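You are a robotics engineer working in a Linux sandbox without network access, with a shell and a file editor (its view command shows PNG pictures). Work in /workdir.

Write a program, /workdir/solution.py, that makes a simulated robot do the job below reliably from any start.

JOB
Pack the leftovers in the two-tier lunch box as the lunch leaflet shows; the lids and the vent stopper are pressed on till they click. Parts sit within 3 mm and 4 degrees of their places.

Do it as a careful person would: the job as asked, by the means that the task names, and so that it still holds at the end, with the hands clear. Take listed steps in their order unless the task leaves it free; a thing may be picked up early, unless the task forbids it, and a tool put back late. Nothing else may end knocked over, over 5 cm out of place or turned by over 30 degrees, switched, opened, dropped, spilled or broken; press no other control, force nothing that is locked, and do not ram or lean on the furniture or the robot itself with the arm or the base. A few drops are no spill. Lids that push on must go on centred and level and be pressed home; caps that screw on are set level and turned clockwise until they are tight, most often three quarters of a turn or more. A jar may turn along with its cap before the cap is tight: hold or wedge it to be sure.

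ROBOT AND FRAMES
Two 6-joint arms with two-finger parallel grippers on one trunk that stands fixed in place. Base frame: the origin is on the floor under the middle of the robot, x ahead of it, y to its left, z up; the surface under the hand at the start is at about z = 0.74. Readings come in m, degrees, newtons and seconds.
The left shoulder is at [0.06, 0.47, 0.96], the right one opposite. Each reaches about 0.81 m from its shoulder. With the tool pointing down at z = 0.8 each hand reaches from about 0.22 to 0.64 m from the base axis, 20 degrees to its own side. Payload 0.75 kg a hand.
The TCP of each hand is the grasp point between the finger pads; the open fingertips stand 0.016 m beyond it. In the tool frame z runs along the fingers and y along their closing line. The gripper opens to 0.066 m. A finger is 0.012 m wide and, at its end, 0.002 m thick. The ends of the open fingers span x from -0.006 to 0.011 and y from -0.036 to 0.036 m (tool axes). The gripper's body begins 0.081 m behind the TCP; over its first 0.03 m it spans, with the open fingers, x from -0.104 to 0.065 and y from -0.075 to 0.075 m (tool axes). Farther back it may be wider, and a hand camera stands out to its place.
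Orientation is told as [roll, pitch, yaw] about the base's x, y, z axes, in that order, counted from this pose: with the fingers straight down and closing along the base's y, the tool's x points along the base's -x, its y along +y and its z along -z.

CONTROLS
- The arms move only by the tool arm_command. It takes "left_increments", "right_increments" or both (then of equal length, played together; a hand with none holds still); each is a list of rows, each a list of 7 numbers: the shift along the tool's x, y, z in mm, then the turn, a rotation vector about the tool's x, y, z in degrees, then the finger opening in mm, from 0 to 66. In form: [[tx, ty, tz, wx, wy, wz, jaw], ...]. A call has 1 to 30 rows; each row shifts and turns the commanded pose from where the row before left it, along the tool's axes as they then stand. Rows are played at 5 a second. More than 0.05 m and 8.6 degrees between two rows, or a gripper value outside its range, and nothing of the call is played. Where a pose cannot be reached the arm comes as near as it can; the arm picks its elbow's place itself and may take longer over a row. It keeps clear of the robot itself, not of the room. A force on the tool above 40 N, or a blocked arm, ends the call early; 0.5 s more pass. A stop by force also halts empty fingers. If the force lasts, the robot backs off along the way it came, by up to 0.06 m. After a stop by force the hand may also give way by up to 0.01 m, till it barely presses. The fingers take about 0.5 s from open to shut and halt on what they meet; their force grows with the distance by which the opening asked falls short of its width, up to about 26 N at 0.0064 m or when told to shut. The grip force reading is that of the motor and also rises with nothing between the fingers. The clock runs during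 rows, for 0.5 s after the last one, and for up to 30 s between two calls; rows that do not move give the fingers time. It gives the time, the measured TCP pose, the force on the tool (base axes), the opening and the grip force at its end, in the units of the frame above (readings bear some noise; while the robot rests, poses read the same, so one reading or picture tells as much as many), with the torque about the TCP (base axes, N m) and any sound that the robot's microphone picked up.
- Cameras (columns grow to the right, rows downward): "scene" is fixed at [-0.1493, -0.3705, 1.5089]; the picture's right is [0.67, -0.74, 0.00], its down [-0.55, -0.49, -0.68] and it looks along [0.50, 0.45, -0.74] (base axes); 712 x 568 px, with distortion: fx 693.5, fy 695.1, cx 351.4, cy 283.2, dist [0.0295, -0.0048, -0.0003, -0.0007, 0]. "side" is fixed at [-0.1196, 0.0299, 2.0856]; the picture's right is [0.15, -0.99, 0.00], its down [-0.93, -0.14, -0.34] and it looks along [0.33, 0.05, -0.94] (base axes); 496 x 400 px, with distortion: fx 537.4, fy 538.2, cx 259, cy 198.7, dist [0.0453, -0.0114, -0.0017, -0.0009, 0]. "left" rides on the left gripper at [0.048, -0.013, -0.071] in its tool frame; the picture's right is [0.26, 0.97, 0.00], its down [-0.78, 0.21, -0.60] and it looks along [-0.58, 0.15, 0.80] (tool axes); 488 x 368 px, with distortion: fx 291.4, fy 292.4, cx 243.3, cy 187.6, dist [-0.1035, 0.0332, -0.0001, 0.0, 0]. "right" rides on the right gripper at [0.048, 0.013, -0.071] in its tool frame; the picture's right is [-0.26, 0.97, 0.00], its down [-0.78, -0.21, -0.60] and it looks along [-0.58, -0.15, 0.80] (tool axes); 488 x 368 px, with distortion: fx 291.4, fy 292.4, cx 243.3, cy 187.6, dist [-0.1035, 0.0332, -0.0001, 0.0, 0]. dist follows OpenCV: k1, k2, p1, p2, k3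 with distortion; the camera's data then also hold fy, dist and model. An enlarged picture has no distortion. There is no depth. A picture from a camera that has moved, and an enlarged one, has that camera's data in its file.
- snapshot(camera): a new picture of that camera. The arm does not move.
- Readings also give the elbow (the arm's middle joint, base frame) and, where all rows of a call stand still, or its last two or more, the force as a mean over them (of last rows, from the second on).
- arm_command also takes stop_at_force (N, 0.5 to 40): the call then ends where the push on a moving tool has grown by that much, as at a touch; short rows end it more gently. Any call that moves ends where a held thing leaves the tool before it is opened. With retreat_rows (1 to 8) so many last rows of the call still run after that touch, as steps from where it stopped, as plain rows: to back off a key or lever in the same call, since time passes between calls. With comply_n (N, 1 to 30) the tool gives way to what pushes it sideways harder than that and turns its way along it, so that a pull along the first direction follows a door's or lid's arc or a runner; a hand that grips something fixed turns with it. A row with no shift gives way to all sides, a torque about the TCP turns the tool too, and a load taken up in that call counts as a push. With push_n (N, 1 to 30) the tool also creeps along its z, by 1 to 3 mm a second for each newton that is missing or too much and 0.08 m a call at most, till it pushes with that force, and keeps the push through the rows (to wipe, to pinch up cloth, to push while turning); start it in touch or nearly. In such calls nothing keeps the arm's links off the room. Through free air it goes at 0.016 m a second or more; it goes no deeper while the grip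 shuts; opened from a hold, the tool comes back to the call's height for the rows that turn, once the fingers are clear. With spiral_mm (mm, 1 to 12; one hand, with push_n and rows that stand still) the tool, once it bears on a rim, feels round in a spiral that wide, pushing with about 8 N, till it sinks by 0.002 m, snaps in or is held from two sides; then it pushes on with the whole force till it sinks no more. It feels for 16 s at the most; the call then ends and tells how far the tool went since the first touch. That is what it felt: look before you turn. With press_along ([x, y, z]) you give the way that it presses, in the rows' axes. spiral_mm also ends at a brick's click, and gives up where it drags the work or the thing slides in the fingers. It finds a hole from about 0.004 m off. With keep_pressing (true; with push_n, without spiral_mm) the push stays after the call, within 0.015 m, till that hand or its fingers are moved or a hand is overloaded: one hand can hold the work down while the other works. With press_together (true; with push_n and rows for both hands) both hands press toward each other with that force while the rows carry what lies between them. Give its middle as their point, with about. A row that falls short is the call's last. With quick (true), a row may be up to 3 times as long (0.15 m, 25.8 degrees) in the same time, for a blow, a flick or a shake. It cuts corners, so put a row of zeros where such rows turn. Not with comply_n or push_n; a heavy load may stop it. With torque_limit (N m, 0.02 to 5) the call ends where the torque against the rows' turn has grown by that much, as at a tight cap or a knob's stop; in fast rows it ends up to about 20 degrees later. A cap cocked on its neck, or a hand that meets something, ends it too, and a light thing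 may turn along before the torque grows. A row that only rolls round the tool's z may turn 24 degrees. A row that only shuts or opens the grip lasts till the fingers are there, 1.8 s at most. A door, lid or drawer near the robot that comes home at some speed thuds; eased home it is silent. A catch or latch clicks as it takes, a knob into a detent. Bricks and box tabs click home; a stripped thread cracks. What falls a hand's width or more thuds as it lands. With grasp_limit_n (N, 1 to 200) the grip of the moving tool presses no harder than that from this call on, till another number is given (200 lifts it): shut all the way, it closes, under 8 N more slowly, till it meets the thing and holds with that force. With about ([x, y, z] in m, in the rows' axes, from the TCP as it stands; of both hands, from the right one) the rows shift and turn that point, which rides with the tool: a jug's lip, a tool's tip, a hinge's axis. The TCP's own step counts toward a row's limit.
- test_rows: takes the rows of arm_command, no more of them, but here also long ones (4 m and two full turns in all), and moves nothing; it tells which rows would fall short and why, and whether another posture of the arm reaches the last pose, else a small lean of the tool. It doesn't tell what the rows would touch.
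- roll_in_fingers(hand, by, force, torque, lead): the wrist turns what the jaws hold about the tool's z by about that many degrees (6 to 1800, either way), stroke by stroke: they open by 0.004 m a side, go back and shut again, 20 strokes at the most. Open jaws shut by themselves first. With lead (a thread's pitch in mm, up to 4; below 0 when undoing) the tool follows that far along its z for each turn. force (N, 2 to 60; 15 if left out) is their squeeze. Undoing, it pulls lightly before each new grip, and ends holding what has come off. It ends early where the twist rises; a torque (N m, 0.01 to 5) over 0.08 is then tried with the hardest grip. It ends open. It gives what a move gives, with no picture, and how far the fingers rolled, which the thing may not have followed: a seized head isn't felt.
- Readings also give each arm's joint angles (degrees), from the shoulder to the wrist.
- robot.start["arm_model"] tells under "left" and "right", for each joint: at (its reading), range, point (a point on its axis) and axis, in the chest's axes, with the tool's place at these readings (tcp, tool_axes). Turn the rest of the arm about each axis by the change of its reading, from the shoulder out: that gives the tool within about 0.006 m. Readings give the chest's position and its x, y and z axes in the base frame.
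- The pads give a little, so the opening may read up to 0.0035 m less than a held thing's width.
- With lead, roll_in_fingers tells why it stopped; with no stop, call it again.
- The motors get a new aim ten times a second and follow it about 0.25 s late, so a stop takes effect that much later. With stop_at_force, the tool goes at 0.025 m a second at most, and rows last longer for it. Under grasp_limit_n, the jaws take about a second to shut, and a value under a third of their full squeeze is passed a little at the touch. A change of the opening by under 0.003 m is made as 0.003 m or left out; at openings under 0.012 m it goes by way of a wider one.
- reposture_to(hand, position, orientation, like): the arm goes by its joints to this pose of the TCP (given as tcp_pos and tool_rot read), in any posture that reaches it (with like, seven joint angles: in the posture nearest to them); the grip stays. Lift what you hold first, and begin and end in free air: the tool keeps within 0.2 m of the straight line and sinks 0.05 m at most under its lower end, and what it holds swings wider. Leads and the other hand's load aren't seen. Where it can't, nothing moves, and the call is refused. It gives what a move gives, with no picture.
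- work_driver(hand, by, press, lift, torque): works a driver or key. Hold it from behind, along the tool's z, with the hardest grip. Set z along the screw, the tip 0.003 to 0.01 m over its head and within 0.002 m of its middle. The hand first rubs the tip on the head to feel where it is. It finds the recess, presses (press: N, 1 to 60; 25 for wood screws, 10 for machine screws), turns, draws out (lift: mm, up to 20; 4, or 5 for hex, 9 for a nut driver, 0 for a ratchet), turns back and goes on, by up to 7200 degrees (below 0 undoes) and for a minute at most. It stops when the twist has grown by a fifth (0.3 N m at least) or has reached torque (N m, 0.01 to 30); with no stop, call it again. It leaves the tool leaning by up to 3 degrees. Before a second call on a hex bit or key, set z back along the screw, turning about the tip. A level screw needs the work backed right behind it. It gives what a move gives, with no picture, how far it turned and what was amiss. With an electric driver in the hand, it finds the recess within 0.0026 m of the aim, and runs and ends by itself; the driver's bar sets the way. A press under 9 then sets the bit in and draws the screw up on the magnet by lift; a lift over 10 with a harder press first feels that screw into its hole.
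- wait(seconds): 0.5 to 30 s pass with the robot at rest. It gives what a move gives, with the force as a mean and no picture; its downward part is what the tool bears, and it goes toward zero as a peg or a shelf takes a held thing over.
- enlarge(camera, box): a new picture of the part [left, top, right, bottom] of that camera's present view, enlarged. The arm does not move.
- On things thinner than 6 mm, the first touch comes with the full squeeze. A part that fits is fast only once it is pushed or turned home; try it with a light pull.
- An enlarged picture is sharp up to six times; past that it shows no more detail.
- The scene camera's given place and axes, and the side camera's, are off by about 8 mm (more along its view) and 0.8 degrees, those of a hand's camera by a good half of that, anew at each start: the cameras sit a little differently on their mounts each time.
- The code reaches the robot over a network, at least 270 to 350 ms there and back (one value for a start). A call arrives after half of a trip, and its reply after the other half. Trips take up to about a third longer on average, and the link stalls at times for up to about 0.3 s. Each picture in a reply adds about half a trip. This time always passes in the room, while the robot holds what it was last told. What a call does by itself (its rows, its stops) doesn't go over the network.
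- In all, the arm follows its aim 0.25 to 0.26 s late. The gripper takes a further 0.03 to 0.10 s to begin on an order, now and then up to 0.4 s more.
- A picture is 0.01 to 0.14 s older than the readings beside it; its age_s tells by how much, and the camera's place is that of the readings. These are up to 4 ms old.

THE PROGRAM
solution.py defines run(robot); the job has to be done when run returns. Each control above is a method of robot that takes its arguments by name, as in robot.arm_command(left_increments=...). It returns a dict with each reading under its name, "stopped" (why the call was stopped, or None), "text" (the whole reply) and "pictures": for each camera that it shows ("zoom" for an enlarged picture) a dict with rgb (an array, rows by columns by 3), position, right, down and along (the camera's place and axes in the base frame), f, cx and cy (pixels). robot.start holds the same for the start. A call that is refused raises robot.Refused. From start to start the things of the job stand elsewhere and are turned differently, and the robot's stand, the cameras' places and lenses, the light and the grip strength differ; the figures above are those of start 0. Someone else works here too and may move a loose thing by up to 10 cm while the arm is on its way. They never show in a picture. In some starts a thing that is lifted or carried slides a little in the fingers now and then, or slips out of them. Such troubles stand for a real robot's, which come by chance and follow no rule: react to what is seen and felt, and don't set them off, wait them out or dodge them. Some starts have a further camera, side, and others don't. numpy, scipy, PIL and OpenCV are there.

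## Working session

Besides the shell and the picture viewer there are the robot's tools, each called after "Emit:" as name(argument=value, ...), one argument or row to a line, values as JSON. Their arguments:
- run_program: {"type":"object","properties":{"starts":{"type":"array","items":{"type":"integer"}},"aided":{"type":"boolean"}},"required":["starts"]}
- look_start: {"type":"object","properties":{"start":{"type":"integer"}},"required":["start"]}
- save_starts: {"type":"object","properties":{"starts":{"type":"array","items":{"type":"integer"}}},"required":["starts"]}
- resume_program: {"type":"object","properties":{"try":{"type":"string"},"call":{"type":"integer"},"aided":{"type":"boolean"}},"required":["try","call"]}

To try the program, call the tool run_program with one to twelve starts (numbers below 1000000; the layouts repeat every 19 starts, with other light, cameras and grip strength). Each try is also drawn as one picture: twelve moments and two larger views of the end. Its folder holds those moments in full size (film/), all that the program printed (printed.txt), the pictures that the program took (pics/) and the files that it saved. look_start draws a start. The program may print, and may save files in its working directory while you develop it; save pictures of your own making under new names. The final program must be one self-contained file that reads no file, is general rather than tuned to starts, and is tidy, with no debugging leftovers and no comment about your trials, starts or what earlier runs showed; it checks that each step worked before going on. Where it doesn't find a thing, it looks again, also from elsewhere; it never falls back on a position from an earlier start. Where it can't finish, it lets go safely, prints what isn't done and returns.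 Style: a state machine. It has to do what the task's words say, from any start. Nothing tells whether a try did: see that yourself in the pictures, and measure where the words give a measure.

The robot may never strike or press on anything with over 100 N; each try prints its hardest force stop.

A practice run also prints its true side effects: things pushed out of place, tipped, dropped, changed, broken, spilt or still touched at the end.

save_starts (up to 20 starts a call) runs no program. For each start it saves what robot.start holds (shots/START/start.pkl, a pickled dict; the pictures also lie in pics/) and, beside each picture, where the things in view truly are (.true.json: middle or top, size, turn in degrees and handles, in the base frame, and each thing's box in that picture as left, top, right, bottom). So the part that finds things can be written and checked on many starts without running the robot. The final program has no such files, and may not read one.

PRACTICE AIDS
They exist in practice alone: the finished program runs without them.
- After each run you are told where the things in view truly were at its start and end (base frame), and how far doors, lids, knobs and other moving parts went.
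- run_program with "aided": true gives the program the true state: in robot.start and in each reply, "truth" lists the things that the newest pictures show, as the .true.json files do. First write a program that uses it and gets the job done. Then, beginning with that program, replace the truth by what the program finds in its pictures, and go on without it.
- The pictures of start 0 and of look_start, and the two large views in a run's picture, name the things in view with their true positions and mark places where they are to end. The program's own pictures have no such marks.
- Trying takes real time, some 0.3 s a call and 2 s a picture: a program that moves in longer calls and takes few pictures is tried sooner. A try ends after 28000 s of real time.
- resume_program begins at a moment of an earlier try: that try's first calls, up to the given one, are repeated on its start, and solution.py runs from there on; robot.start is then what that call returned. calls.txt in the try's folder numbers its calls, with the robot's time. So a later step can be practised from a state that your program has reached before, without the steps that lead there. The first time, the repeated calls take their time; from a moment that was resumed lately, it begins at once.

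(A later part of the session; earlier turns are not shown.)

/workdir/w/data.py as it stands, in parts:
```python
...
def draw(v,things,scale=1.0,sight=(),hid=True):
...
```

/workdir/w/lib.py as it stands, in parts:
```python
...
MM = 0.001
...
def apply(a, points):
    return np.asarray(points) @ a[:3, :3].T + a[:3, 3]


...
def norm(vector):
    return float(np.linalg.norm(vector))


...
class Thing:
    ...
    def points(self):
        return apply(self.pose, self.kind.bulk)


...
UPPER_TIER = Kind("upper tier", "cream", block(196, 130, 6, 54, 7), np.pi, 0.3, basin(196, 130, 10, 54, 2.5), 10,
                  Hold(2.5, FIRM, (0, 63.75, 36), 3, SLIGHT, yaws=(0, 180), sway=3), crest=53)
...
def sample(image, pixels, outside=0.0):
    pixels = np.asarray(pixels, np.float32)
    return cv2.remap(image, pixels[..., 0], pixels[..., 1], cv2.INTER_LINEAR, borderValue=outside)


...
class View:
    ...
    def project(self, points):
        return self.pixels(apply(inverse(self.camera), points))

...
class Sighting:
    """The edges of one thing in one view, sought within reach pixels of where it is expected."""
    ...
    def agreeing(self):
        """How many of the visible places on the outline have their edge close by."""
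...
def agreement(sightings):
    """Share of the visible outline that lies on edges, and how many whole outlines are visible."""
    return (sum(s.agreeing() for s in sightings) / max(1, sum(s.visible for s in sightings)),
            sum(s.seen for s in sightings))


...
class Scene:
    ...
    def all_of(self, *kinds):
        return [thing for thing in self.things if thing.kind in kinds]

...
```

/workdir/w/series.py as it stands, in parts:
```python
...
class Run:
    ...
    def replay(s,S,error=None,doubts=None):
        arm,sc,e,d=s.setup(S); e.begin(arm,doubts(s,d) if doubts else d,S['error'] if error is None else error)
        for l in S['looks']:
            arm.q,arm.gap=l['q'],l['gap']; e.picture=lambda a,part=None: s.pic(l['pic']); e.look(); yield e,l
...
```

```bash
cd /workdir && for s in 0 2 3 4 9 11 12 13 16; do echo == $s; awk '/> plan plum/{f=1} f' runs/021_start$s/dev.txt | grep -E "leg|gap|lower|JAM|settle|load|MISSES|RESULT" | head -12 | cut -c1-200; done
```

```text
== 0
  leg right relay cost 3.0 pick [ 0.   0.  30.2] place [279.34 -28.62 772.  ] [ 0.    0.   57.71] open 45 cpu 2.6
  settle 989 (-1.2 0.3 -0.3|-0.1 0.1 -0.0) F [ 1.   1.6 -1.3]
  settle 991 (-0.1 -0.4 -0.3|0.2 0.2 -0.1) F [0.6 0.2 0.3]
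  gap 29.2 (-0.0 0.0 -0.0|0.0 0.0 0.0)
  load q0.62 seen0.68 (-0.7 -0.0 0.4|0.0 0.0 0.0) gap 29.2
  load q0.70 seen0.68 (-0.8 -0.1 -0.0|0.0 0.0 -0.0) gap 29.2
  settle 1002 (-0.7 0.4 0.4|0.1 0.2 0.1) F [ 0.3 -1.4 -0.2]
  settle 1005 (0.0 0.3 -0.0|0.1 0.2 -0.0) F [ 0.1 -0.9 -0.7]
  lower 1006 entry 3 (-1.0 -0.4 0.7|0.0 -0.0 0.1) F [-0.2 -0.7 -0.4]
  leg left last cost 0.0 pick [  0.     0.   -47.29] place [399.36  70.51 827.81] [ -0.    -0.   -17.25] open 45 cpu 1.2
  settle 1022 (0.0 -0.2 -0.5|0.0 -0.0 0.1) F [-0.6  0.5 -0.5]
  settle 1025 (-0.1 -0.0 0.4|0.0 -0.0 0.1) F [ 2.6 -5.9 -0.7]
== 2
  leg right last cost 2.2 pick [ -0.   -20.    32.87] place [397.52  33.83 828.46] [ -0.   -20.    21.09] open 45 cpu 0.5
  settle 917 (0.3 -0.9 0.1|-0.1 0.0 0.1) F [0.2 0.3 0.9]
  settle 920 (-0.4 0.4 0.1|0.2 0.1 0.3) F [-1.1 -0.7 -0.2]
  gap 29.5 (1.0 0.0 0.0|0.0 0.0 0.0)
  load q0.45 seen0.71 (-0.6 -0.2 1.3|-0.0 -0.0 -0.0) gap 29.5
  load q0.50 seen0.72 (-0.9 -0.3 2.2|-0.0 0.0 -0.0) gap 29.5
  settle 928 (-0.1 -0.5 -0.3|-0.2 0.0 0.2) F [ 1.3  3.  -1.4]
  settle 932 (0.5 0.1 0.5|0.0 -0.1 0.0) F [-2.3 -4.3 -0.7]
  lower 933 entry 27 (-0.3 0.9 2.2|0.0 -0.1 -0.1) F [ 2.5  4.  -0.1]
  MISSES plum 0.00 1.00 [397.83  33.65 814.77] [[0.3, -0.424, 0.984], [0.463, -0.296, 0.759]]
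  leg right last cost 3.1 pick [  0.   -20.   -43.72] place [398.32  32.51 828.48] [  0.   -20.     6.17] open 45 cpu 0.6
  settle 1032 (-0.9 -0.8 -0.8|-0.2 0.3 0.2) F [-0.3 -0.1  0.3]
== 3
  leg right relay cost 3.0 pick [ 0.    0.   35.61] place [285.47 -27.06 772.  ] [ 0.   0.  59.7] open 45 cpu 1.6
  settle 957 (0.8 0.3 1.3|0.2 -0.4 0.1) F [5.8 3.4 0.2]
  settle 960 (0.3 0.2 -1.1|0.0 0.1 0.1) F [-2.8 -2.6 -1. ]
  gap 29.7 (0.9 0.0 -0.8|0.0 0.0 0.0)
  load q1.00 seen0.70 (0.2 -0.2 -0.1|-0.0 -0.0 -0.0) gap 29.7
  load q0.96 seen0.70 (0.1 -0.4 -0.3|-0.0 -0.0 -0.0) gap 29.7
  settle 969 (0.1 0.0 0.7|-0.0 -0.0 0.1) F [-0.4 -0.2 -1.1]
  settle 972 (0.5 -0.1 -0.7|0.1 -0.0 0.1) F [ 3.9  6.5 -1.1]
  lower 973 entry 3 (0.5 0.1 2.2|0.1 -0.0 0.0) F [ 1.   2.3 -0.3]
  leg left last cost 0.0 pick [  0.    0.  -30.3] place [436.73  88.31 827.67] [ -0.    -0.   -15.28] open 45 cpu 1.1
  settle 990 (0.2 0.6 -0.2|-0.1 -0.0 0.1) F [ 1.9 -6.8  0.3]
  settle 993 (0.0 0.7 -0.1|0.2 0.0 0.1) F [-1.6  2.1 -0.1]
== 4
  leg right last cost 1.4 pick [  0.   -10.    29.83] place [358.55  44.4  828.19] [  0.   -10.    30.49] open 45 cpu 0.5
  settle 979 (-0.4 0.3 0.5|0.1 0.0 -0.0) F [ 0.   0.  -0.4]
  settle 981 (-0.2 -0.6 -0.2|-0.0 0.2 0.1) F [-0.6 -0.7  0.5]
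  gap 29.6 (0.1 0.0 -0.0|0.0 0.0 0.0)
  load q0.60 seen0.68 (-0.7 0.2 1.1|-0.0 -0.0 0.0) gap 29.0
  load q0.74 seen0.69 (-1.2 0.2 2.6|0.0 -0.0 0.0) gap 29.0
  settle 993 (-0.6 -1.2 -2.0|-0.3 0.2 -0.0) F [-3.1 -5.6 -2.9]
  settle 999 (0.3 0.5 -1.1|0.1 0.1 -0.1) F [4.1 7.5 0. ]
  JAM 1000 entry 27 (0.3 0.6 4.2|0.2 -0.1 -0.0) F [-3.8 -7.3 -1.5]
  load q0.77 seen0.69 (-1.2 0.1 2.2|0.0 -0.0 0.0) gap 29.0
  MISSES upper tier 0.38 0.43 [325.57  92.82 815.51] [[0.329, 0.091, 0.815]]
  load q0.70 seen0.69 (-1.5 0.1 3.0|0.0 -0.0 0.0) gap 29.0
== 9
  leg right relay cost 3.5 pick [ 0.    0.   26.31] place [263.18 -69.65 772.  ] [ 0.    0.   62.76] open 45 cpu 2.0
  settle 1072 (0.0 0.5 0.8|0.1 -0.1 -0.0) F [-2.8 -0.8 -0.6]
  settle 1074 (0.3 0.2 -0.2|-0.1 0.1 0.1) F [-1.5 -0.2 -0.7]
  gap 29.2 (0.6 0.0 0.1|0.0 0.0 0.0)
  load q0.86 seen0.68 (0.1 0.1 0.3|-0.0 0.0 0.0) gap 29.2
  load q0.76 seen0.68 (0.0 0.0 0.6|-0.0 0.0 -0.0) gap 29.2
  settle 1084 (-0.3 0.3 0.2|-0.1 -0.0 0.2) F [-0.4  0.2 -0.1]
  settle 1088 (-0.9 -0.2 -0.4|-0.0 0.1 0.1) F [ 1.1  1.8 -1.7]
  lower 1089 entry 3 (-0.2 0.8 1.7|0.3 -0.0 0.1) F [-0.9 -2.  -1. ]
  leg left last cost 0.5 pick [  0.   -10.   -87.24] place [440.19  82.28 827.91] [  0.   -10.   -57.03] open 45 cpu 1.0
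  settle 1106 (0.3 -1.0 0.6|-0.3 -0.1 0.3) F [-1.  -0.4 -0.9]
  settle 1108 (-0.4 -0.1 -1.1|0.1 0.0 -0.0) F [ 1.3 -5.1 -1.2]
== 11
  leg right relay cost 10.3 pick [ 0.    0.   31.38] place [323.76 -84.77 772.  ] [ 0.    0.   54.18] open 45 cpu 1.9
  settle 1106 (-1.3 -0.2 -1.4|-0.2 0.3 -0.1) F [-3.8 -1.9 -1.5]
  settle 1108 (0.0 0.2 1.1|0.2 -0.1 -0.1) F [-8.6 -2.8 -0.4]
  gap 29.2 (0.8 0.0 2.5|0.0 0.0 0.0)
  load q0.79 seen0.69 (0.1 -0.2 1.4|-0.0 -0.0 -0.0) gap 29.2
  load q0.88 seen0.69 (0.1 -0.5 1.7|0.0 0.0 -0.0) gap 29.2
  settle 1116 (-0.2 0.2 0.2|0.1 0.1 -0.1) F [-1.2 -3.  -0.9]
  settle 1117 (-0.2 0.3 0.1|0.1 0.1 -0.1) F [-0.3 -0.8 -1.1]
  lower 1118 entry 3 (-0.8 -0.6 -0.0|0.2 0.0 0.1) F [-2.3 -2.4 -1.1]
  leg left last cost 7.3 pick [ -0.   -36.   -65.82] place [554.37   9.27 827.72] [ -0.   -36.   -35.72] open 45 cpu 1.0
  settle 1133 (-0.1 -0.6 1.1|-0.2 -0.1 -0.0) F [-0.4  2.2 -0.6]
  settle 1137 (-0.0 0.9 -0.5|0.2 0.1 0.2) F [-0.9  1.3 -1.5]
== 12
  leg right last cost 0.8 pick [ -0.   -10.    30.33] place [436.77 -20.66 828.25] [ -0.  -10.   70.7] open 45 cpu 0.6
  settle 831 (1.1 0.2 0.1|0.2 -0.2 -0.1) F [ 5.   1.4 -0.6]
  settle 834 (0.1 0.6 -0.4|0.1 -0.1 0.2) F [ 0.4  1.5 -1.5]
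  gap 29.4 (-0.2 0.0 -0.3|0.0 0.0 0.0)
  load q1.00 seen0.70 (-0.6 0.4 0.8|0.0 -0.0 0.0) gap 29.4
  load q0.98 seen0.69 (-1.0 0.4 1.4|0.0 0.0 0.0) gap 29.4
  settle 846 (0.5 -0.1 -1.2|-0.1 -0.2 0.0) F [ 0.7  0.7 -0.6]
  settle 849 (-0.1 -0.2 0.3|0.1 -0.1 -0.2) F [-2.6 -2.6 -1.4]
  lower 850 entry 27 (-0.0 0.5 3.3|0.3 -0.1 -0.2) F [4.8 5.1 0.3]
  MISSES plum 0.00 1.00 [437.02 -22.33 814.65] [[0.293, -0.427, 0.988], [0.463, -0.346, 0.759]]
== 13
  leg right relay cost 3.0 pick [ 0.    0.   29.87] place [277.67 -32.35 772.  ] [ 0.    0.   59.05] open 45 cpu 2.4
  settle 1125 (1.0 -0.5 1.5|-0.1 -0.0 -0.1) F [ 0.   0.5 -0.1]
  settle 1126 (-0.4 -0.1 -0.4|-0.1 0.1 -0.0) F [-4.6 -3.6 -0.4]
  gap 29.6 (1.0 0.0 0.2|0.0 0.0 0.0)
  load q0.93 seen0.69 (1.1 -0.4 0.6|0.0 0.0 -0.0) gap 29.6
  load q0.98 seen0.73 (1.0 -0.7 0.2|0.0 -0.0 -0.0) gap 29.6
  settle 1136 (0.2 -0.0 -0.1|0.1 0.0 -0.2) F [ 1.1  2.  -1.1]
  settle 1140 (-0.0 0.4 0.5|0.1 -0.1 0.1) F [ 2.5  2.7 -1.2]
  lower 1141 entry 3 (-1.0 -0.6 0.6|0.0 0.1 0.1) F [ 0.1 -1.4 -1.3]
  leg left last cost 0.0 pick [   0.      0.   -105.95] place [395.23  69.21 827.97] [  0.    -0.   -16.05] open 45 cpu 1.1
  MISSES upper tier 0.37 0.17 [361.19 123.39 815.78] [[0.359, 0.132, 0.815]]
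  settle 1157 (-0.1 0.7 -1.4|-0.0 0.0 0.1) F [-1.7  2.2 -1.8]
== 16
  leg right relay cost 3.2 pick [  0.     0.   114.74] place [280.37   7.77 772.  ] [ 0.   0.  65.2] open 45 cpu 1.8
  settle 970 (0.5 -0.9 -0.8|-0.1 -0.0 -0.1) F [ 3.8  3.  -0.7]
  settle 974 (0.3 -0.6 0.0|-0.1 -0.1 0.0) F [-3.  -3.   0.5]
  gap 29.2 (0.6 0.0 -0.0|0.0 0.0 0.0)
  load q0.94 seen0.70 (0.5 -0.5 -0.3|0.0 0.0 -0.0) gap 29.2
  load q0.85 seen0.70 (0.4 -0.5 -0.4|0.0 0.0 0.0) gap 29.2
  settle 983 (0.2 0.1 0.8|0.1 0.0 0.0) F [-2.5 -3.8 -0.8]
  settle 984 (0.2 -0.2 0.8|-0.0 0.1 0.0) F [-0.7  0.  -1.1]
  lower 985 entry 3 (0.2 -0.9 1.1|-0.1 -0.0 0.1) F [-2.4 -2.9  0.1]
  leg left last cost 0.0 pick [  0.    0.  -69.8] place [487.38 163.16 828.07] [ -0.     0.   -54.76] open 45 cpu 1.1
  settle 1000 (0.4 0.7 -1.2|0.1 -0.1 -0.0) F [ 1.3 -2.5 -1. ]
  settle 1001 (0.4 0.2 -0.2|0.0 -0.0 0.0) F [ 1.7 -4.6 -0.6]
```

```bash
cd /workdir && dmesg 2>/dev/null | tail -5; ls dev; cat w/data.py | head -60; cat w/planes.py; cat w/t33.py; python3 -c "
import cv2,glob
f=sorted(glob.glob('runs/021_start0/pics/*.png')); print(len(f), cv2.imread(f[-1]).shape, f[-1])"
```

```text
a1.py
e1.py
e2.py
e3.py
e4.py
e5.py
e6.py
e7.py
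e_hand.py
j.py
oracle.py
rec.py
import sys,pickle,json,glob,os; sys.path.insert(0,'/workdir/w')
from lib import *
from plot import *
np.set_printoptions(precision=2,suppress=True,linewidth=220)
class R:
    def test_rows(s,**k): return {"text":"ok"}
def pictures(run):
    """start, arms, list of (side, picture dict, reply, kwargs, call index)"""
    st,log=pickle.load(open(run+'/log.pkl','rb')); r=R(); r.start=st; arms={s:Arm(r,s) for s in('left','right')}
    files=[f for f in sorted(glob.glob(run+'/pics/*.png'),key=lambda f:int(os.path.basename(f).split('_')[0])) if not os.path.basename(f).startswith('000')]; out=[]; last=st; n=0
    for i,(name,k,rep,p) in enumerate(log):
        if 'left_tcp_pos' in rep: last=rep
        if p:
            f=files[n]; n+=1; j=json.load(open(f[:-3]+'json')); j['rgb']=cv2.imread(f)[:,:,::-1].copy(); j['file']=f; j['truth']=rep.get('truth'); out.append((k['camera'],j,last,k,i))
    return st,arms,out
KN={'lower lunch box tier':LOWER_TIER,'upper lunch box tier':UPPER_TIER,'divider':DIVIDER,'leftover chicken piece':CHICKEN,'leftover spinach clump':SPINACH,'rice ball':RICE,'sauce pot':POT,'fluted cup':CUP,'small plum':PLUM}
def truth_things(tr):
    return [Thing(KN[t['name']],flat_pose(*t['centre'][:2],t['foot_top_z'][0],t['yaw']*DEG+(np.pi/2 if t['name']=='divider' else 0))) for t in tr if t['name'] in KN and not t['tilt']]
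def views_of(run,full=True,mount=True):
    st,arms,P=pictures(run); V=[]
    for s,a in arms.items():
        pp=[p for p in P if p[0]==s and (not full or p[3].get('box')==[0,0,488,368])]
        if pp: a.balance=white_balance([p[1] for p in pp[:8]])
        if pp and mount: a.take(pp[5][2]); a.fs=calibrate_mount(a,[p[1] for p in pp[:6]])
        for _,j,rep,k,i in pp: a.take(rep); v=View(a,j); v.hide_fingers(); v.file=j['file']; v.truth=j['truth']; v.index=i; V.append(v)
    return st,arms,V
def draw(v,things,scale=1.0,sight=(),hid=True):
    im=(v.rgb[:,:,::-1]**.8*255).astype(np.uint8).copy()
    if hid: im[v.hidden>0]//=2; im[v.hidden>0,0]+=50
    im=cv2.resize(im,None,fx=scale,fy=scale,interpolation=cv2.INTER_CUBIC)
    for t in things:
        for p in outline(v,t.kind,t.pose)[1]:
            if abs(p).max()<2000: cv2.circle(im,tuple(int(round(x)) for x in ((p+.5)*scale-.5)*8),int(8*.9),(0,0,255),-1,cv2.LINE_AA,3)
    for s in sight:
        if s.view is v and len(s.points):
            px=v.project(apply(s.thing.pose,s.points)); e=px+s.normals*(s.offsets-(px*s.normals).sum(1))[:,None]
            for p in e: cv2.circle(im,tuple(int(round(x)) for x in ((p+.5)*scale-.5)*8),int(8*.7),(255,0,0),-1,cv2.LINE_AA,3)
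    return im
"""Collects tangent planes (thing frame) of all things with truth: planes.py run... -> run/planes.pkl"""
from series import *
def with_truth(r,S,skip=None):
    arm,sc,e,d=r.setup(S); tr=[l['truth'] for l in S['looks'] if l['truth']]
    if not tr: return None
    alltr=[u for t in tr[::-1] for u in t]; known={}
    for t in sc.things:
        if t.kind in FIXTURES: continue
        p=true_pose([u for u in alltr if not u['tilt']],t)
        if p is not None:
            if t.kind is CHICKEN and abs(wrap(yaw_of(p)-yaw_of(t.pose)))>.5: continue
            t.pose=p; known[t]=p.copy()
    e.begin(arm,{},None)
    e.beliefs=[Belief([t],leeway(.3,.3,.3) if t in known and t.kind is not skip else leeway(3,1,3)) for t in sc.things if t.kind not in FIXTURES]
    for l in S['looks']:
        arm.q,arm.gap=l['q'],l['gap']; e.picture=lambda a,part=None: r.pic(l['pic']); e.look()
    return e,known
if __name__=='__main__':
  for run in sys.argv[1:]:
    r=Run(run); out=[]; 
    ser=[S for S in r.series if S['state'] in('approach','preview','check','search','press') and S['looks']]
    for S in ser[:110]:
        x=with_truth(r,S,CHICKEN)
        if not x: continue
        e,known=x
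        for t,p in known.items():
            for v in e.views:
                s=Sighting(v,t,6)
                if len(s.points)<10: continue
                # plane through the camera centre and the edge
                n=np.c_[s.normals*v.focus,s.normals@v.middle-s.offsets]; n/=np.linalg.norm(n,axis=1)[:,None]
                C=inverse(p)@v.camera; N=n@C[:3,:3].T; D=N@C[:3,3]
                out.append(dict(kind=t.kind.name,N=N,D=D,dist=norm(C[:3,3]-t.kind.middle),cam=C[:3,3],n=S['n'],state=S['state'],packed=t.packed,focus=v.focus,pts=s.points,seen=s.seen))
    pickle.dump(out,open(run+'/planes.pkl','wb')); print(run,len(ser),len(out))
from planes import *
ims=[]
def crop(v,t,half,at,scale):
    s=Sighting(v,t,5); im=draw(v,[t],scale,[s],hid=False); c=(v.project(apply(t.pose,at))*scale).astype(int); h=int(half*scale)
    im=cv2.copyMakeBorder(im,h,h,h,h,0); return cv2.resize(im[c[1]:c[1]+2*h,c[0]:c[0]+2*h],(480,480))
for run in sys.argv[1:]:
    r=Run(run)
    S=[S for S in r.series if S['state']=='check'][0]
    e,known=with_truth(r,S); t=r.thing; t.packed=True
    ims+= [crop(e.views[1],t,50,(0.05,0,.03),5)]
    S=[S for S in r.series if S['state']=='approach'][0]
    e,known=with_truth(r,S); t=r.thing
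    ims+= [crop(e.views[1],t,60,(-0.055,0,.02),4)]
    S=[S for S in r.series if S['state']=='carry'][0]
    for e,l in r.replay(S): pass
    t=r.thing; v=e.views[-1]; v.hidden[:]=0; v.hide_fingers(); v.things=()
    ims+= [crop(v,t,60,(-0.055,0,.02),4)]
cv2.imwrite('w/a.png',np.vstack([np.hstack(ims[i:i+3]) for i in range(0,len(ims),3)]))
264 (372, 488, 3) runs/021_start0/pics/984_zoom.png
```

```bash
cd /workdir && for s in 0 2 3 4 7 9 11 12 13 16; do echo == $s $(grep -E "^  look" runs/021_start$s/dev.txt | grep -oE "look [0-9]+|upp:[0-9]+/[0-9]+" | paste -sd' ' | sed 's/look/\nlook/g' | grep upp | awk '{split($3,a,/[:\/]/); if (a[3]>30 && a[2]/a[3]<0.4) printf "%s:%d/%d ", $2,a[2],a[3]}'); done
```

```text
== 0 794:29/83 809:17/59 1052:27/101 1135:5/43
== 2 596:14/43 698:37/100 717:10/46 780:14/75 793:21/56 828:42/108 889:10/44 942:40/143 949:46/159 980:39/141 1055:53/160 1062:51/159 1068:31/150
== 3 735:15/62 752:17/49 930:21/53 1016:47/136 1101:17/76
== 4 846:24/78 861:16/56 951:11/57 953:12/43 1003:42/111 1032:18/62 1093:35/99 1121:22/61 1452:27/119 1454:0/115 1474:43/166
== 7 779:30/111 787:16/66 813:52/139 858:40/107 867:17/111
== 9
== 11 772:19/54 787:14/43 824:13/46 858:13/41 896:20/68 961:27/69 990:13/36 1019:20/59 1021:14/46 1037:16/57 1056:14/44 1256:1/81 1258:50/127
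== 12 727:27/108 729:6/39 740:9/61 948:12/75
== 13 680:41/106 682:4/83 873:25/95 972:13/34 990:28/131 992:16/50 1151:19/52 1182:40/166 1201:35/146 1213:43/162 1238:3/142
== 16 895:11/48
```

```bash
cd /workdir && cat > w/t35.py <<'E'
from series import *
# t35.py run:call ... -> crops with sighted edges for the upper tier
ims=[]
for a in sys.argv[1:]:
    st,n=a.split(':'); r=Run('runs/021_start'+st); n=int(n)
    S=[S for S in r.series if any(l['n']==n for l in S['looks'])][0]
    for e,l in r.replay(S):
        if l['n']==n: break
    t=e.scene.all_of(UPPER_TIER)[0]; v=e.views[-1]; s=Sighting(v,t,5)
    im=draw(v,[t],1.6,[s],hid=False); cv2.putText(im,'%s %s %d/%d'%(a,S['state'],Sighting(v,t,3).agreeing(),s.visible),(3,16),0,.6,(255,0,255),2)
    ims.append(cv2.resize(im,(781,589)))
cv2.imwrite('w/a.png',np.vstack([np.hstack(ims[i:i+2]) for i in range(0,len(ims),2)]))
E
python3 w/t35.py 2:698 13:682 12:727 11:961
```

```text
(no output)
```

View /workdir/w/a.png

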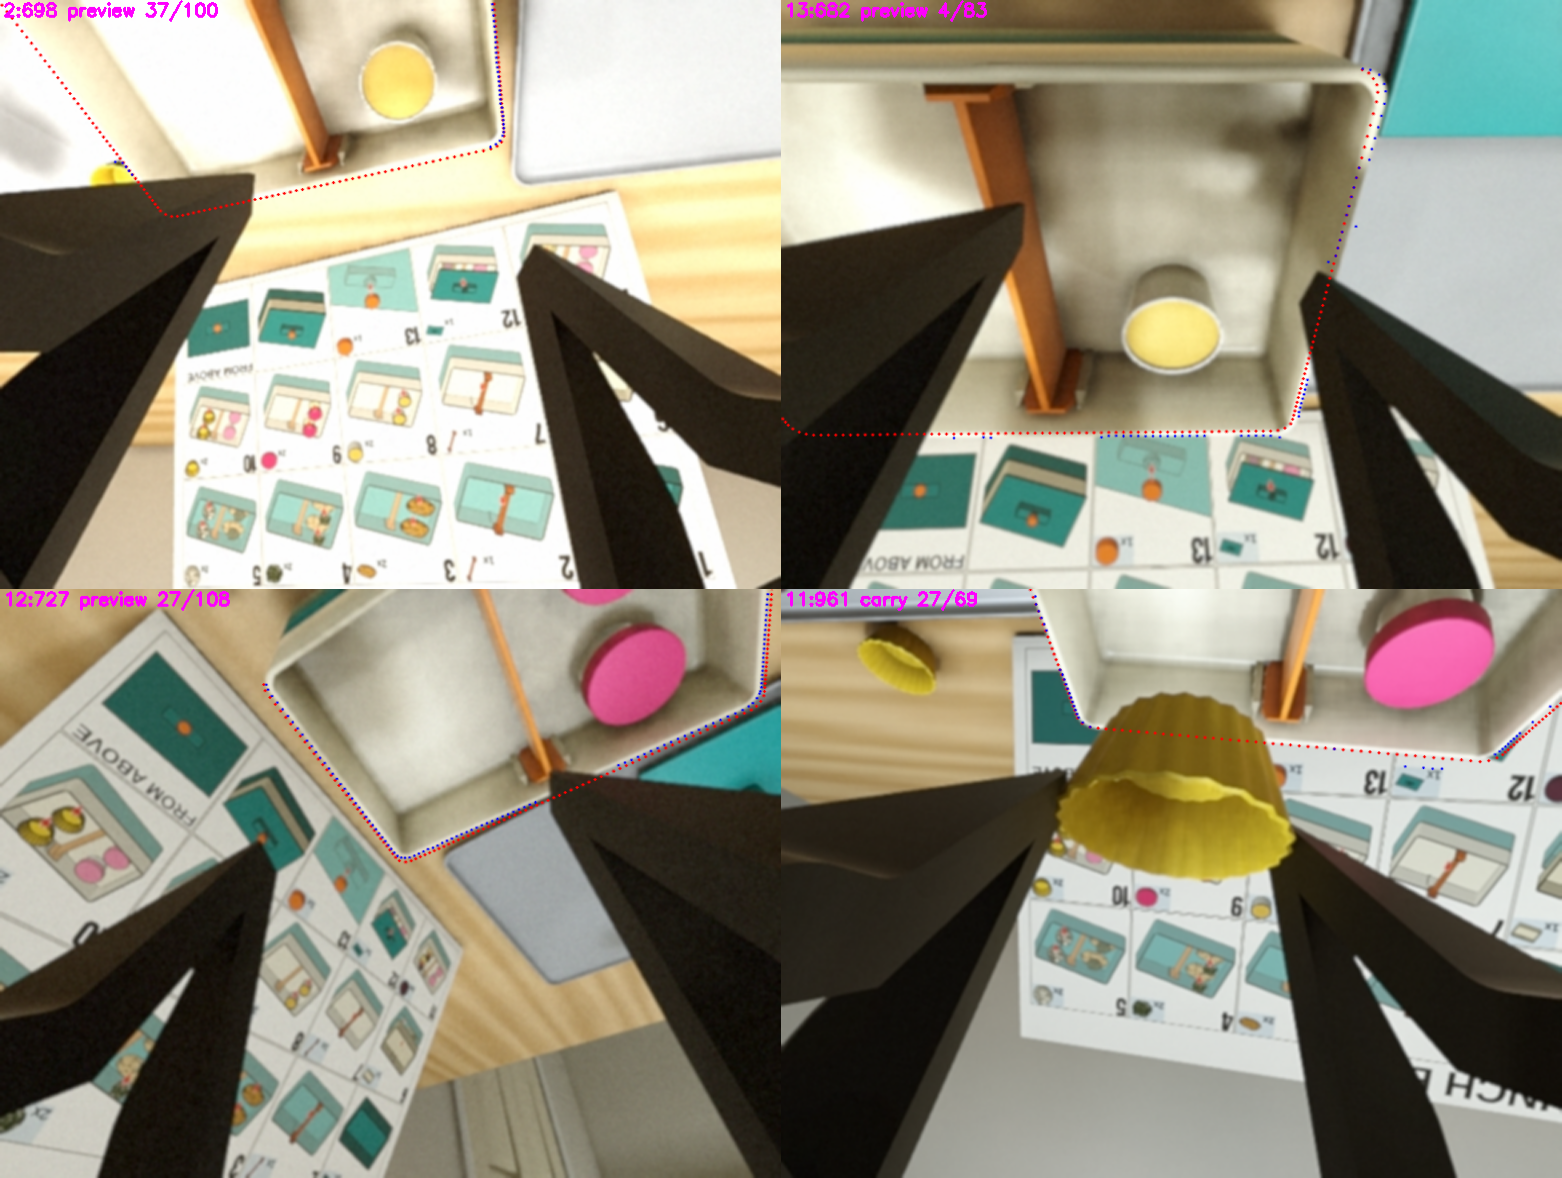

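```bash
cd /workdir && cat > w/t36.py <<'E'
"""Caches the replayed views of the upper-tier phase: run/upper.pkl"""
from series import *
def rim_path(n=300,inset=0.0):
    L,W,r=98-inset,65-inset,max(7-inset,.5); pts=[];nor=[]
    per=[]
    for k,(cx,cy) in enumerate([(L-r,W-r),(-L+r,W-r),(-L+r,-W+r),(L-r,-W+r)]):
        for a in np.linspace(0,np.pi/2,6)+k*np.pi/2: per.append((cx+r*np.cos(a),cy+r*np.sin(a),np.cos(a),np.sin(a)))
    per=np.array(per+per[:1]); s=np.r_[0,np.cumsum(np.linalg.norm(np.diff(per[:,:2],axis=0),axis=1))]
    t=np.linspace(0,s[-1],n); return np.stack([np.interp(t,s,per[:,i]) for i in range(4)],1)
if __name__=='__main__':
    rows=[]
    for st in sys.argv[1:]:
        r=Run('runs/021_start'+st)
        ser=[S for S in r.series if S['box'] is not None and S['things'][S['box']][0]=='upper tier' and S['state'] in('preview','check','carry') and S['looks']]
        for S in ser[1:20:5]:
            for e,l in r.replay(S): pass
            t=e.scene.all_of(UPPER_TIER)[0]
            for v in e.views:
                P=rim_path(1500); off=np.arange(-8,8.1,.5)
                pts=np.concatenate([P[None,:,:2]+off[:,None,None]*P[None,:,2:],np.full((len(off),len(P),1),54.)],2)*MM
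                px=v.project(apply(t.pose,pts.reshape(-1,3))).reshape(len(off),-1,2)
                im=(sample(v.rgb,px)[:,:,::-1]*255).astype(np.uint8).copy(); im[16,::12]=(0,0,255); im[11,::12]=(255,0,0)
                cv2.putText(im,'%s:%d %s'%(st,S['n'],S['state']),(3,12),0,.4,(255,0,255),1); rows+=[im,np.zeros((3,1500,3),np.uint8)]
    cv2.imwrite('w/a.png',np.vstack(rows))
E
python3 w/t36.py 2 13 12 11 4
```

```text
(no output)
```

View /workdir/w/a.png

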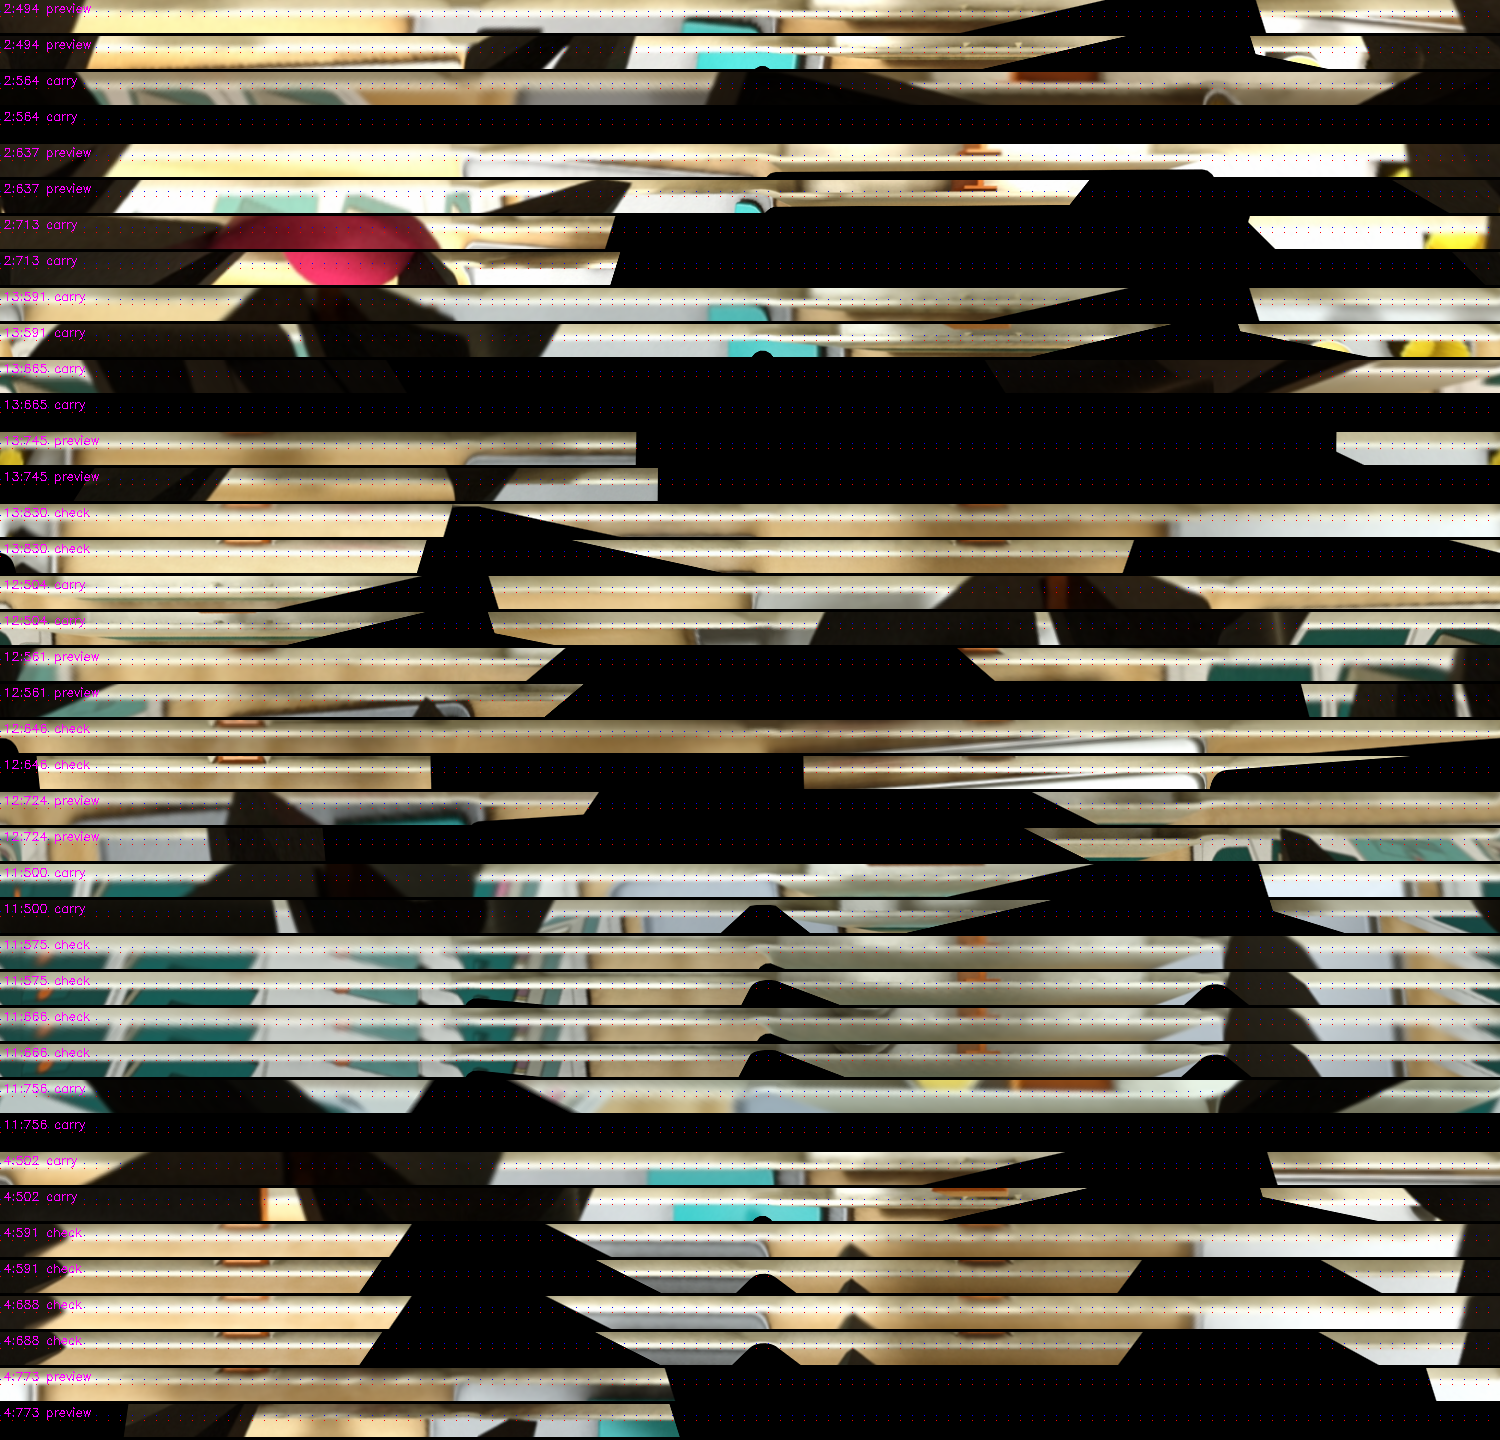

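```bash
cd /workdir && grep -hE "MISSES|OFF" runs/021_start*/dev.txt | grep -vE "plum|upper tier" | wc -l; for s in 0 2 3 4 7 9 11 12 13 16; do grep -B2 -E "MISSES (sauce|rice|chick|clos|spin|pot|div|lower|lid|vent)" runs/021_start$s/dev.txt | grep -E "look|MISSES" | awk -v s=$s '/look/{n=$2} /MISSES/{printf "%s:%s %s %s %s %s | ", s,n,$2,$3,$4,$5}'; done; echo; for s in 0 2 3 4 7 9 11 12 13 16; do grep -E "OFF" runs/021_start$s/dev.txt | grep -v plum | sed "s/^/$s/" | cut -c1-120; done
```

```text
54
0:610 sauce pot 0.27 1.00 | 2:608 sauce pot 0.00 1.00 | 3:534 sauce pot 0.00 1.00 | 4:594 sauce pot 0.00 1.00 | 7:464 sauce pot 0.00 1.00 | 9:80 chicken piece 0.10 1.00 | 11:40 lower tier 0.02 0.54 | 11:124 chicken piece 0.37 1.00 | 12:393 rice ball 0.29 1.00 | 12:427 rice ball 0.25 1.00 | 12:454 rice ball 0.29 1.00 | 12:655 closed pot 0.31 0.92 | 13:650 sauce pot 0.00 1.00 | 
0  OFF rice ball [ 48.5 -32.1   4. ] yaw 0.0 TRUE [ 49.2 -33.3   4. ] yaw 0 tilt 0
2  OFF chicken piece [-52.5 -30.2   4. ] yaw 2.2 TRUE [-53.1 -30.8   4. ] yaw 1 tilt 0
2  OFF rice ball [ 49.8 -29.8   4. ] yaw 0.0 TRUE [ 49.8 -29.3   4. ] yaw 0 tilt 0
3  OFF spinach clump [-53.2 -30.6  26. ] yaw 0.0 TRUE [-53.5 -30.9  26. ] yaw 0 tilt 0
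3  OFF upper tier [ 3.3  0.2 48. ] yaw 0.1 TRUE [-1. -0. 48.] yaw 0 tilt 0
3  OFF sauce pot [-52.1 -32.4  10. ] yaw 0.0 TRUE [-52. -32.  10.] yaw 0 tilt 0
3  OFF closed pot [-53.4 -31.7   9.9] yaw 0.0 TRUE [-54. -30.  10.] yaw 0 tilt 0
4  OFF chicken piece [-52.1  29.    4. ] yaw 0.9 TRUE [-53.  29.   4.] yaw 2 tilt 0
4  OFF chicken piece [-52.5 -30.2   4. ] yaw 2.1 TRUE [-53. -30.   4.] yaw 2 tilt 0
4  OFF sauce pot [-53.1 -30.   10. ] yaw 0.0 TRUE [-52.5 -29.1  10. ] yaw 0 tilt 0
4  OFF closed pot [-52.8  30.   10. ] yaw 0.0 TRUE [-52.5  30.9  10. ] yaw 0 tilt 0
7  OFF spinach clump [-49.6  29.1  26. ] yaw 0.0 TRUE [-49.2  29.6  26. ] yaw 0 tilt 0
7  OFF closed pot [-51.7 -33.6  10. ] yaw 0.0 TRUE [-51.8 -33.7  10. ] yaw 0 tilt 0
9  OFF spinach clump [-49.6 -29.7  26. ] yaw 0.0 TRUE [-50.1 -30.3  26. ] yaw 0 tilt 0
9  OFF closed pot [-52.4 -29.5  10. ] yaw 0.0 TRUE [-51.  -28.2  10. ] yaw 0 tilt 0
9  OFF closed pot [-52.  -32.8  10. ] yaw 0.0 TRUE [-50.1 -31.3  10. ] yaw 0 tilt 0
11  OFF chicken piece [-49.7  29.5   4. ] yaw 2.5 TRUE [-49.4  30.    4. ] yaw 3 tilt 0
11  OFF rice ball [49.6 29.8  4. ] yaw 0.0 TRUE [49.6 29.4  4. ] yaw 0 tilt 0
11  OFF sauce pot [-51.1  28.9  10. ] yaw 0.0 TRUE [-50.7  28.7  10. ] yaw 0 tilt 0
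11  OFF closed pot [-49.6 -33.2   9.8] yaw 0.0 TRUE [-50.1 -35.5  10. ] yaw 0 tilt 0
11  OFF fluted cup [50.4 27.8 10. ] yaw 0.0 TRUE [50.8 27.5  9.5] yaw 0 tilt 0
11  OFF fluted cup [ 50.6 -32.8  10. ] yaw 0.0 TRUE [ 50.  -32.8   9.5] yaw 0 tilt 0
12  OFF chicken piece [-50.4 -28.8   4. ] yaw -0.9 TRUE [-50.6 -29.5   4. ] yaw -1 tilt 0
12  OFF spinach clump [-52.2  28.9  26. ] yaw 0.0 TRUE [-51.7  28.6  26. ] yaw 0 tilt 0
12  OFF spinach clump [-47.9  30.6  26. ] yaw 0.0 TRUE [-46.8  30.   26. ] yaw 0 tilt 0
12  OFF rice ball [52.7 30.6  4. ] yaw 0.0 TRUE [53.3 32.8  4. ] yaw 0 tilt 0
12  OFF closed pot [-52.9 -34.8   9.9] yaw 0.0 TRUE [-53.3 -33.8  10. ] yaw 0 tilt 0
12  OFF fluted cup [ 52.4 -29.7  10. ] yaw 0.0 TRUE [ 51.8 -29.6   9.5] yaw 0 tilt 0
13  OFF spinach clump [-48.9 -31.6  26. ] yaw 0.0 TRUE [-48.5 -31.9  26. ] yaw 0 tilt 0
13  OFF rice ball [ 48.8 -28.9   4. ] yaw 0.0 TRUE [ 49.5 -30.1   4. ] yaw 0 tilt 0
13  OFF rice ball [ 51.9 -28.8   4. ] yaw 0.0 TRUE [ 52.5 -30.1   4. ] yaw 0 tilt 0
13  OFF closed pot [-50.9  27.3  10. ] yaw 0.0 TRUE [-51.  27.  10.] yaw 0 tilt 0
13  OFF fluted cup [50.8 28.6 10. ] yaw 0.0 TRUE [52.  29.   9.5] yaw 0 tilt 0
16  OFF chicken piece [-49.5 -30.1   4. ] yaw 1.3 TRUE [-50.5 -30.6   4. ] yaw 2 tilt 0
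16  OFF chicken piece [-49.6  29.5   4. ] yaw 3.9 TRUE [-51.1  29.2   4. ] yaw 4 tilt 0
16  OFF spinach clump [-49.2 -30.5  26. ] yaw 0.0 TRUE [-49.  -32.2  26. ] yaw 0 tilt 0
16  OFF spinach clump [-49.1  31.2  26. ] yaw 0.0 TRUE [-50.4  31.1  26. ] yaw 0 tilt 0
16  OFF sauce pot [-50.1 -32.6  10. ] yaw 0.0 TRUE [-49.9 -32.3  10. ] yaw 0 tilt 0
16  OFF closed pot [-53.1 -31.3   9.8] yaw 0.0 TRUE [-51.4 -30.2  10. ] yaw 0 tilt 0
16  OFF closed pot [-52.9 -33.5  10. ] yaw 0.0 TRUE [-51.2 -32.5  10. ] yaw 0 tilt 0
16  OFF closed pot [-52.9  32.    9.9] yaw 0.0 TRUE [-51.9  32.7  10. ] yaw 0 tilt 0
16  OFF fluted cup [50.7 28.2 10. ] yaw 0.0 TRUE [51.1 29.3  9.5] yaw 0 tilt 0
```

```bash
cd /workdir && cat > w/t37.py <<'E'
from series import *
# t37.py start:call ... -> enlarged crops of the step's thing in the look at this call
ims=[]
def crop(v,t,size=390,wide=1.0):
    px=v.project(t.points); c=(px.min(0)+px.max(0))/2; half=np.ptp(px,axis=0).max()*.8*wide; scale=size/2/half
    s=Sighting(v,t,5); im=draw(v,[t],scale,[s],hid=False); c=((c+.5)*scale).astype(int); h=size//2
    im=cv2.copyMakeBorder(im,h,h,h,h,0); return im[c[1]:c[1]+2*h,c[0]:c[0]+2*h].copy()
if __name__=='__main__':
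  for a in sys.argv[1:]:
    st,n=a.split(':'); r=Run('runs/'+(st if '_' in st else '021_start'+st)); n=int(n)
    S=[S for S in r.series if any(l['n']==n for l in S['looks'])][0]
    for e,l in r.replay(S):
        if l['n']==n: break
    t=r.thing; v=e.views[-1]; im=crop(v,t)
    c=v.project(apply(t.pose,t.kind.points.mean(0))).round().astype(int); print(a,t.kind.name,'rgb',v.rgb[c[1],c[0]],'hsv',[round(float(h[c[1],c[0]]),2) for h in v.hsv])
    cv2.putText(im,'%s %s %.2f'%(a,S['state'],agreement([Sighting(v,t,3)])[0]),(3,16),0,.6,(255,0,255),2); ims.append(im)
  ims+=[ims[0]*0]*(-len(ims)%4)
  cv2.imwrite('w/a.png',np.vstack([np.hstack(ims[i:i+4]) for i in range(0,len(ims),4)]))
E
python3 w/t37.py 0:610 2:608 3:534 4:594 13:650 9:80 11:124 12:393 12:427 12:454 12:655 2:607
```

```text
0:610 sauce pot rgb [1.   1.   0.93] hsv [56.94, 0.01, 1.0]
2:608 sauce pot rgb [1. 1. 1.] hsv [156.17, 0.0, 1.0]
3:534 sauce pot rgb [1. 1. 1.] hsv [238.96, 0.0, 1.0]
4:594 sauce pot rgb [1. 1. 1.] hsv [253.57, 0.0, 1.0]
13:650 sauce pot rgb [0.97 0.98 0.98] hsv [158.46, 0.01, 0.98]
9:80 chicken piece rgb [0.55 0.38 0.14] hsv [37.41, 0.62, 0.52]
11:124 chicken piece rgb [0.59 0.43 0.15] hsv [36.48, 0.73, 0.62]
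12:393 rice ball rgb [0.99 0.99 0.93] hsv [50.29, 0.04, 0.99]
12:427 rice ball rgb [0.96 0.95 0.86] hsv [50.3, 0.05, 0.96]
12:454 rice ball rgb [0.96 0.95 0.86] hsv [55.13, 0.05, 0.96]
12:655 closed pot rgb [0.67 0.16 0.3 ] hsv [-16.47, 0.76, 0.68]
2:607 sauce pot rgb [1.   0.99 0.99] hsv [-60.6, 0.0, 1.0]
```

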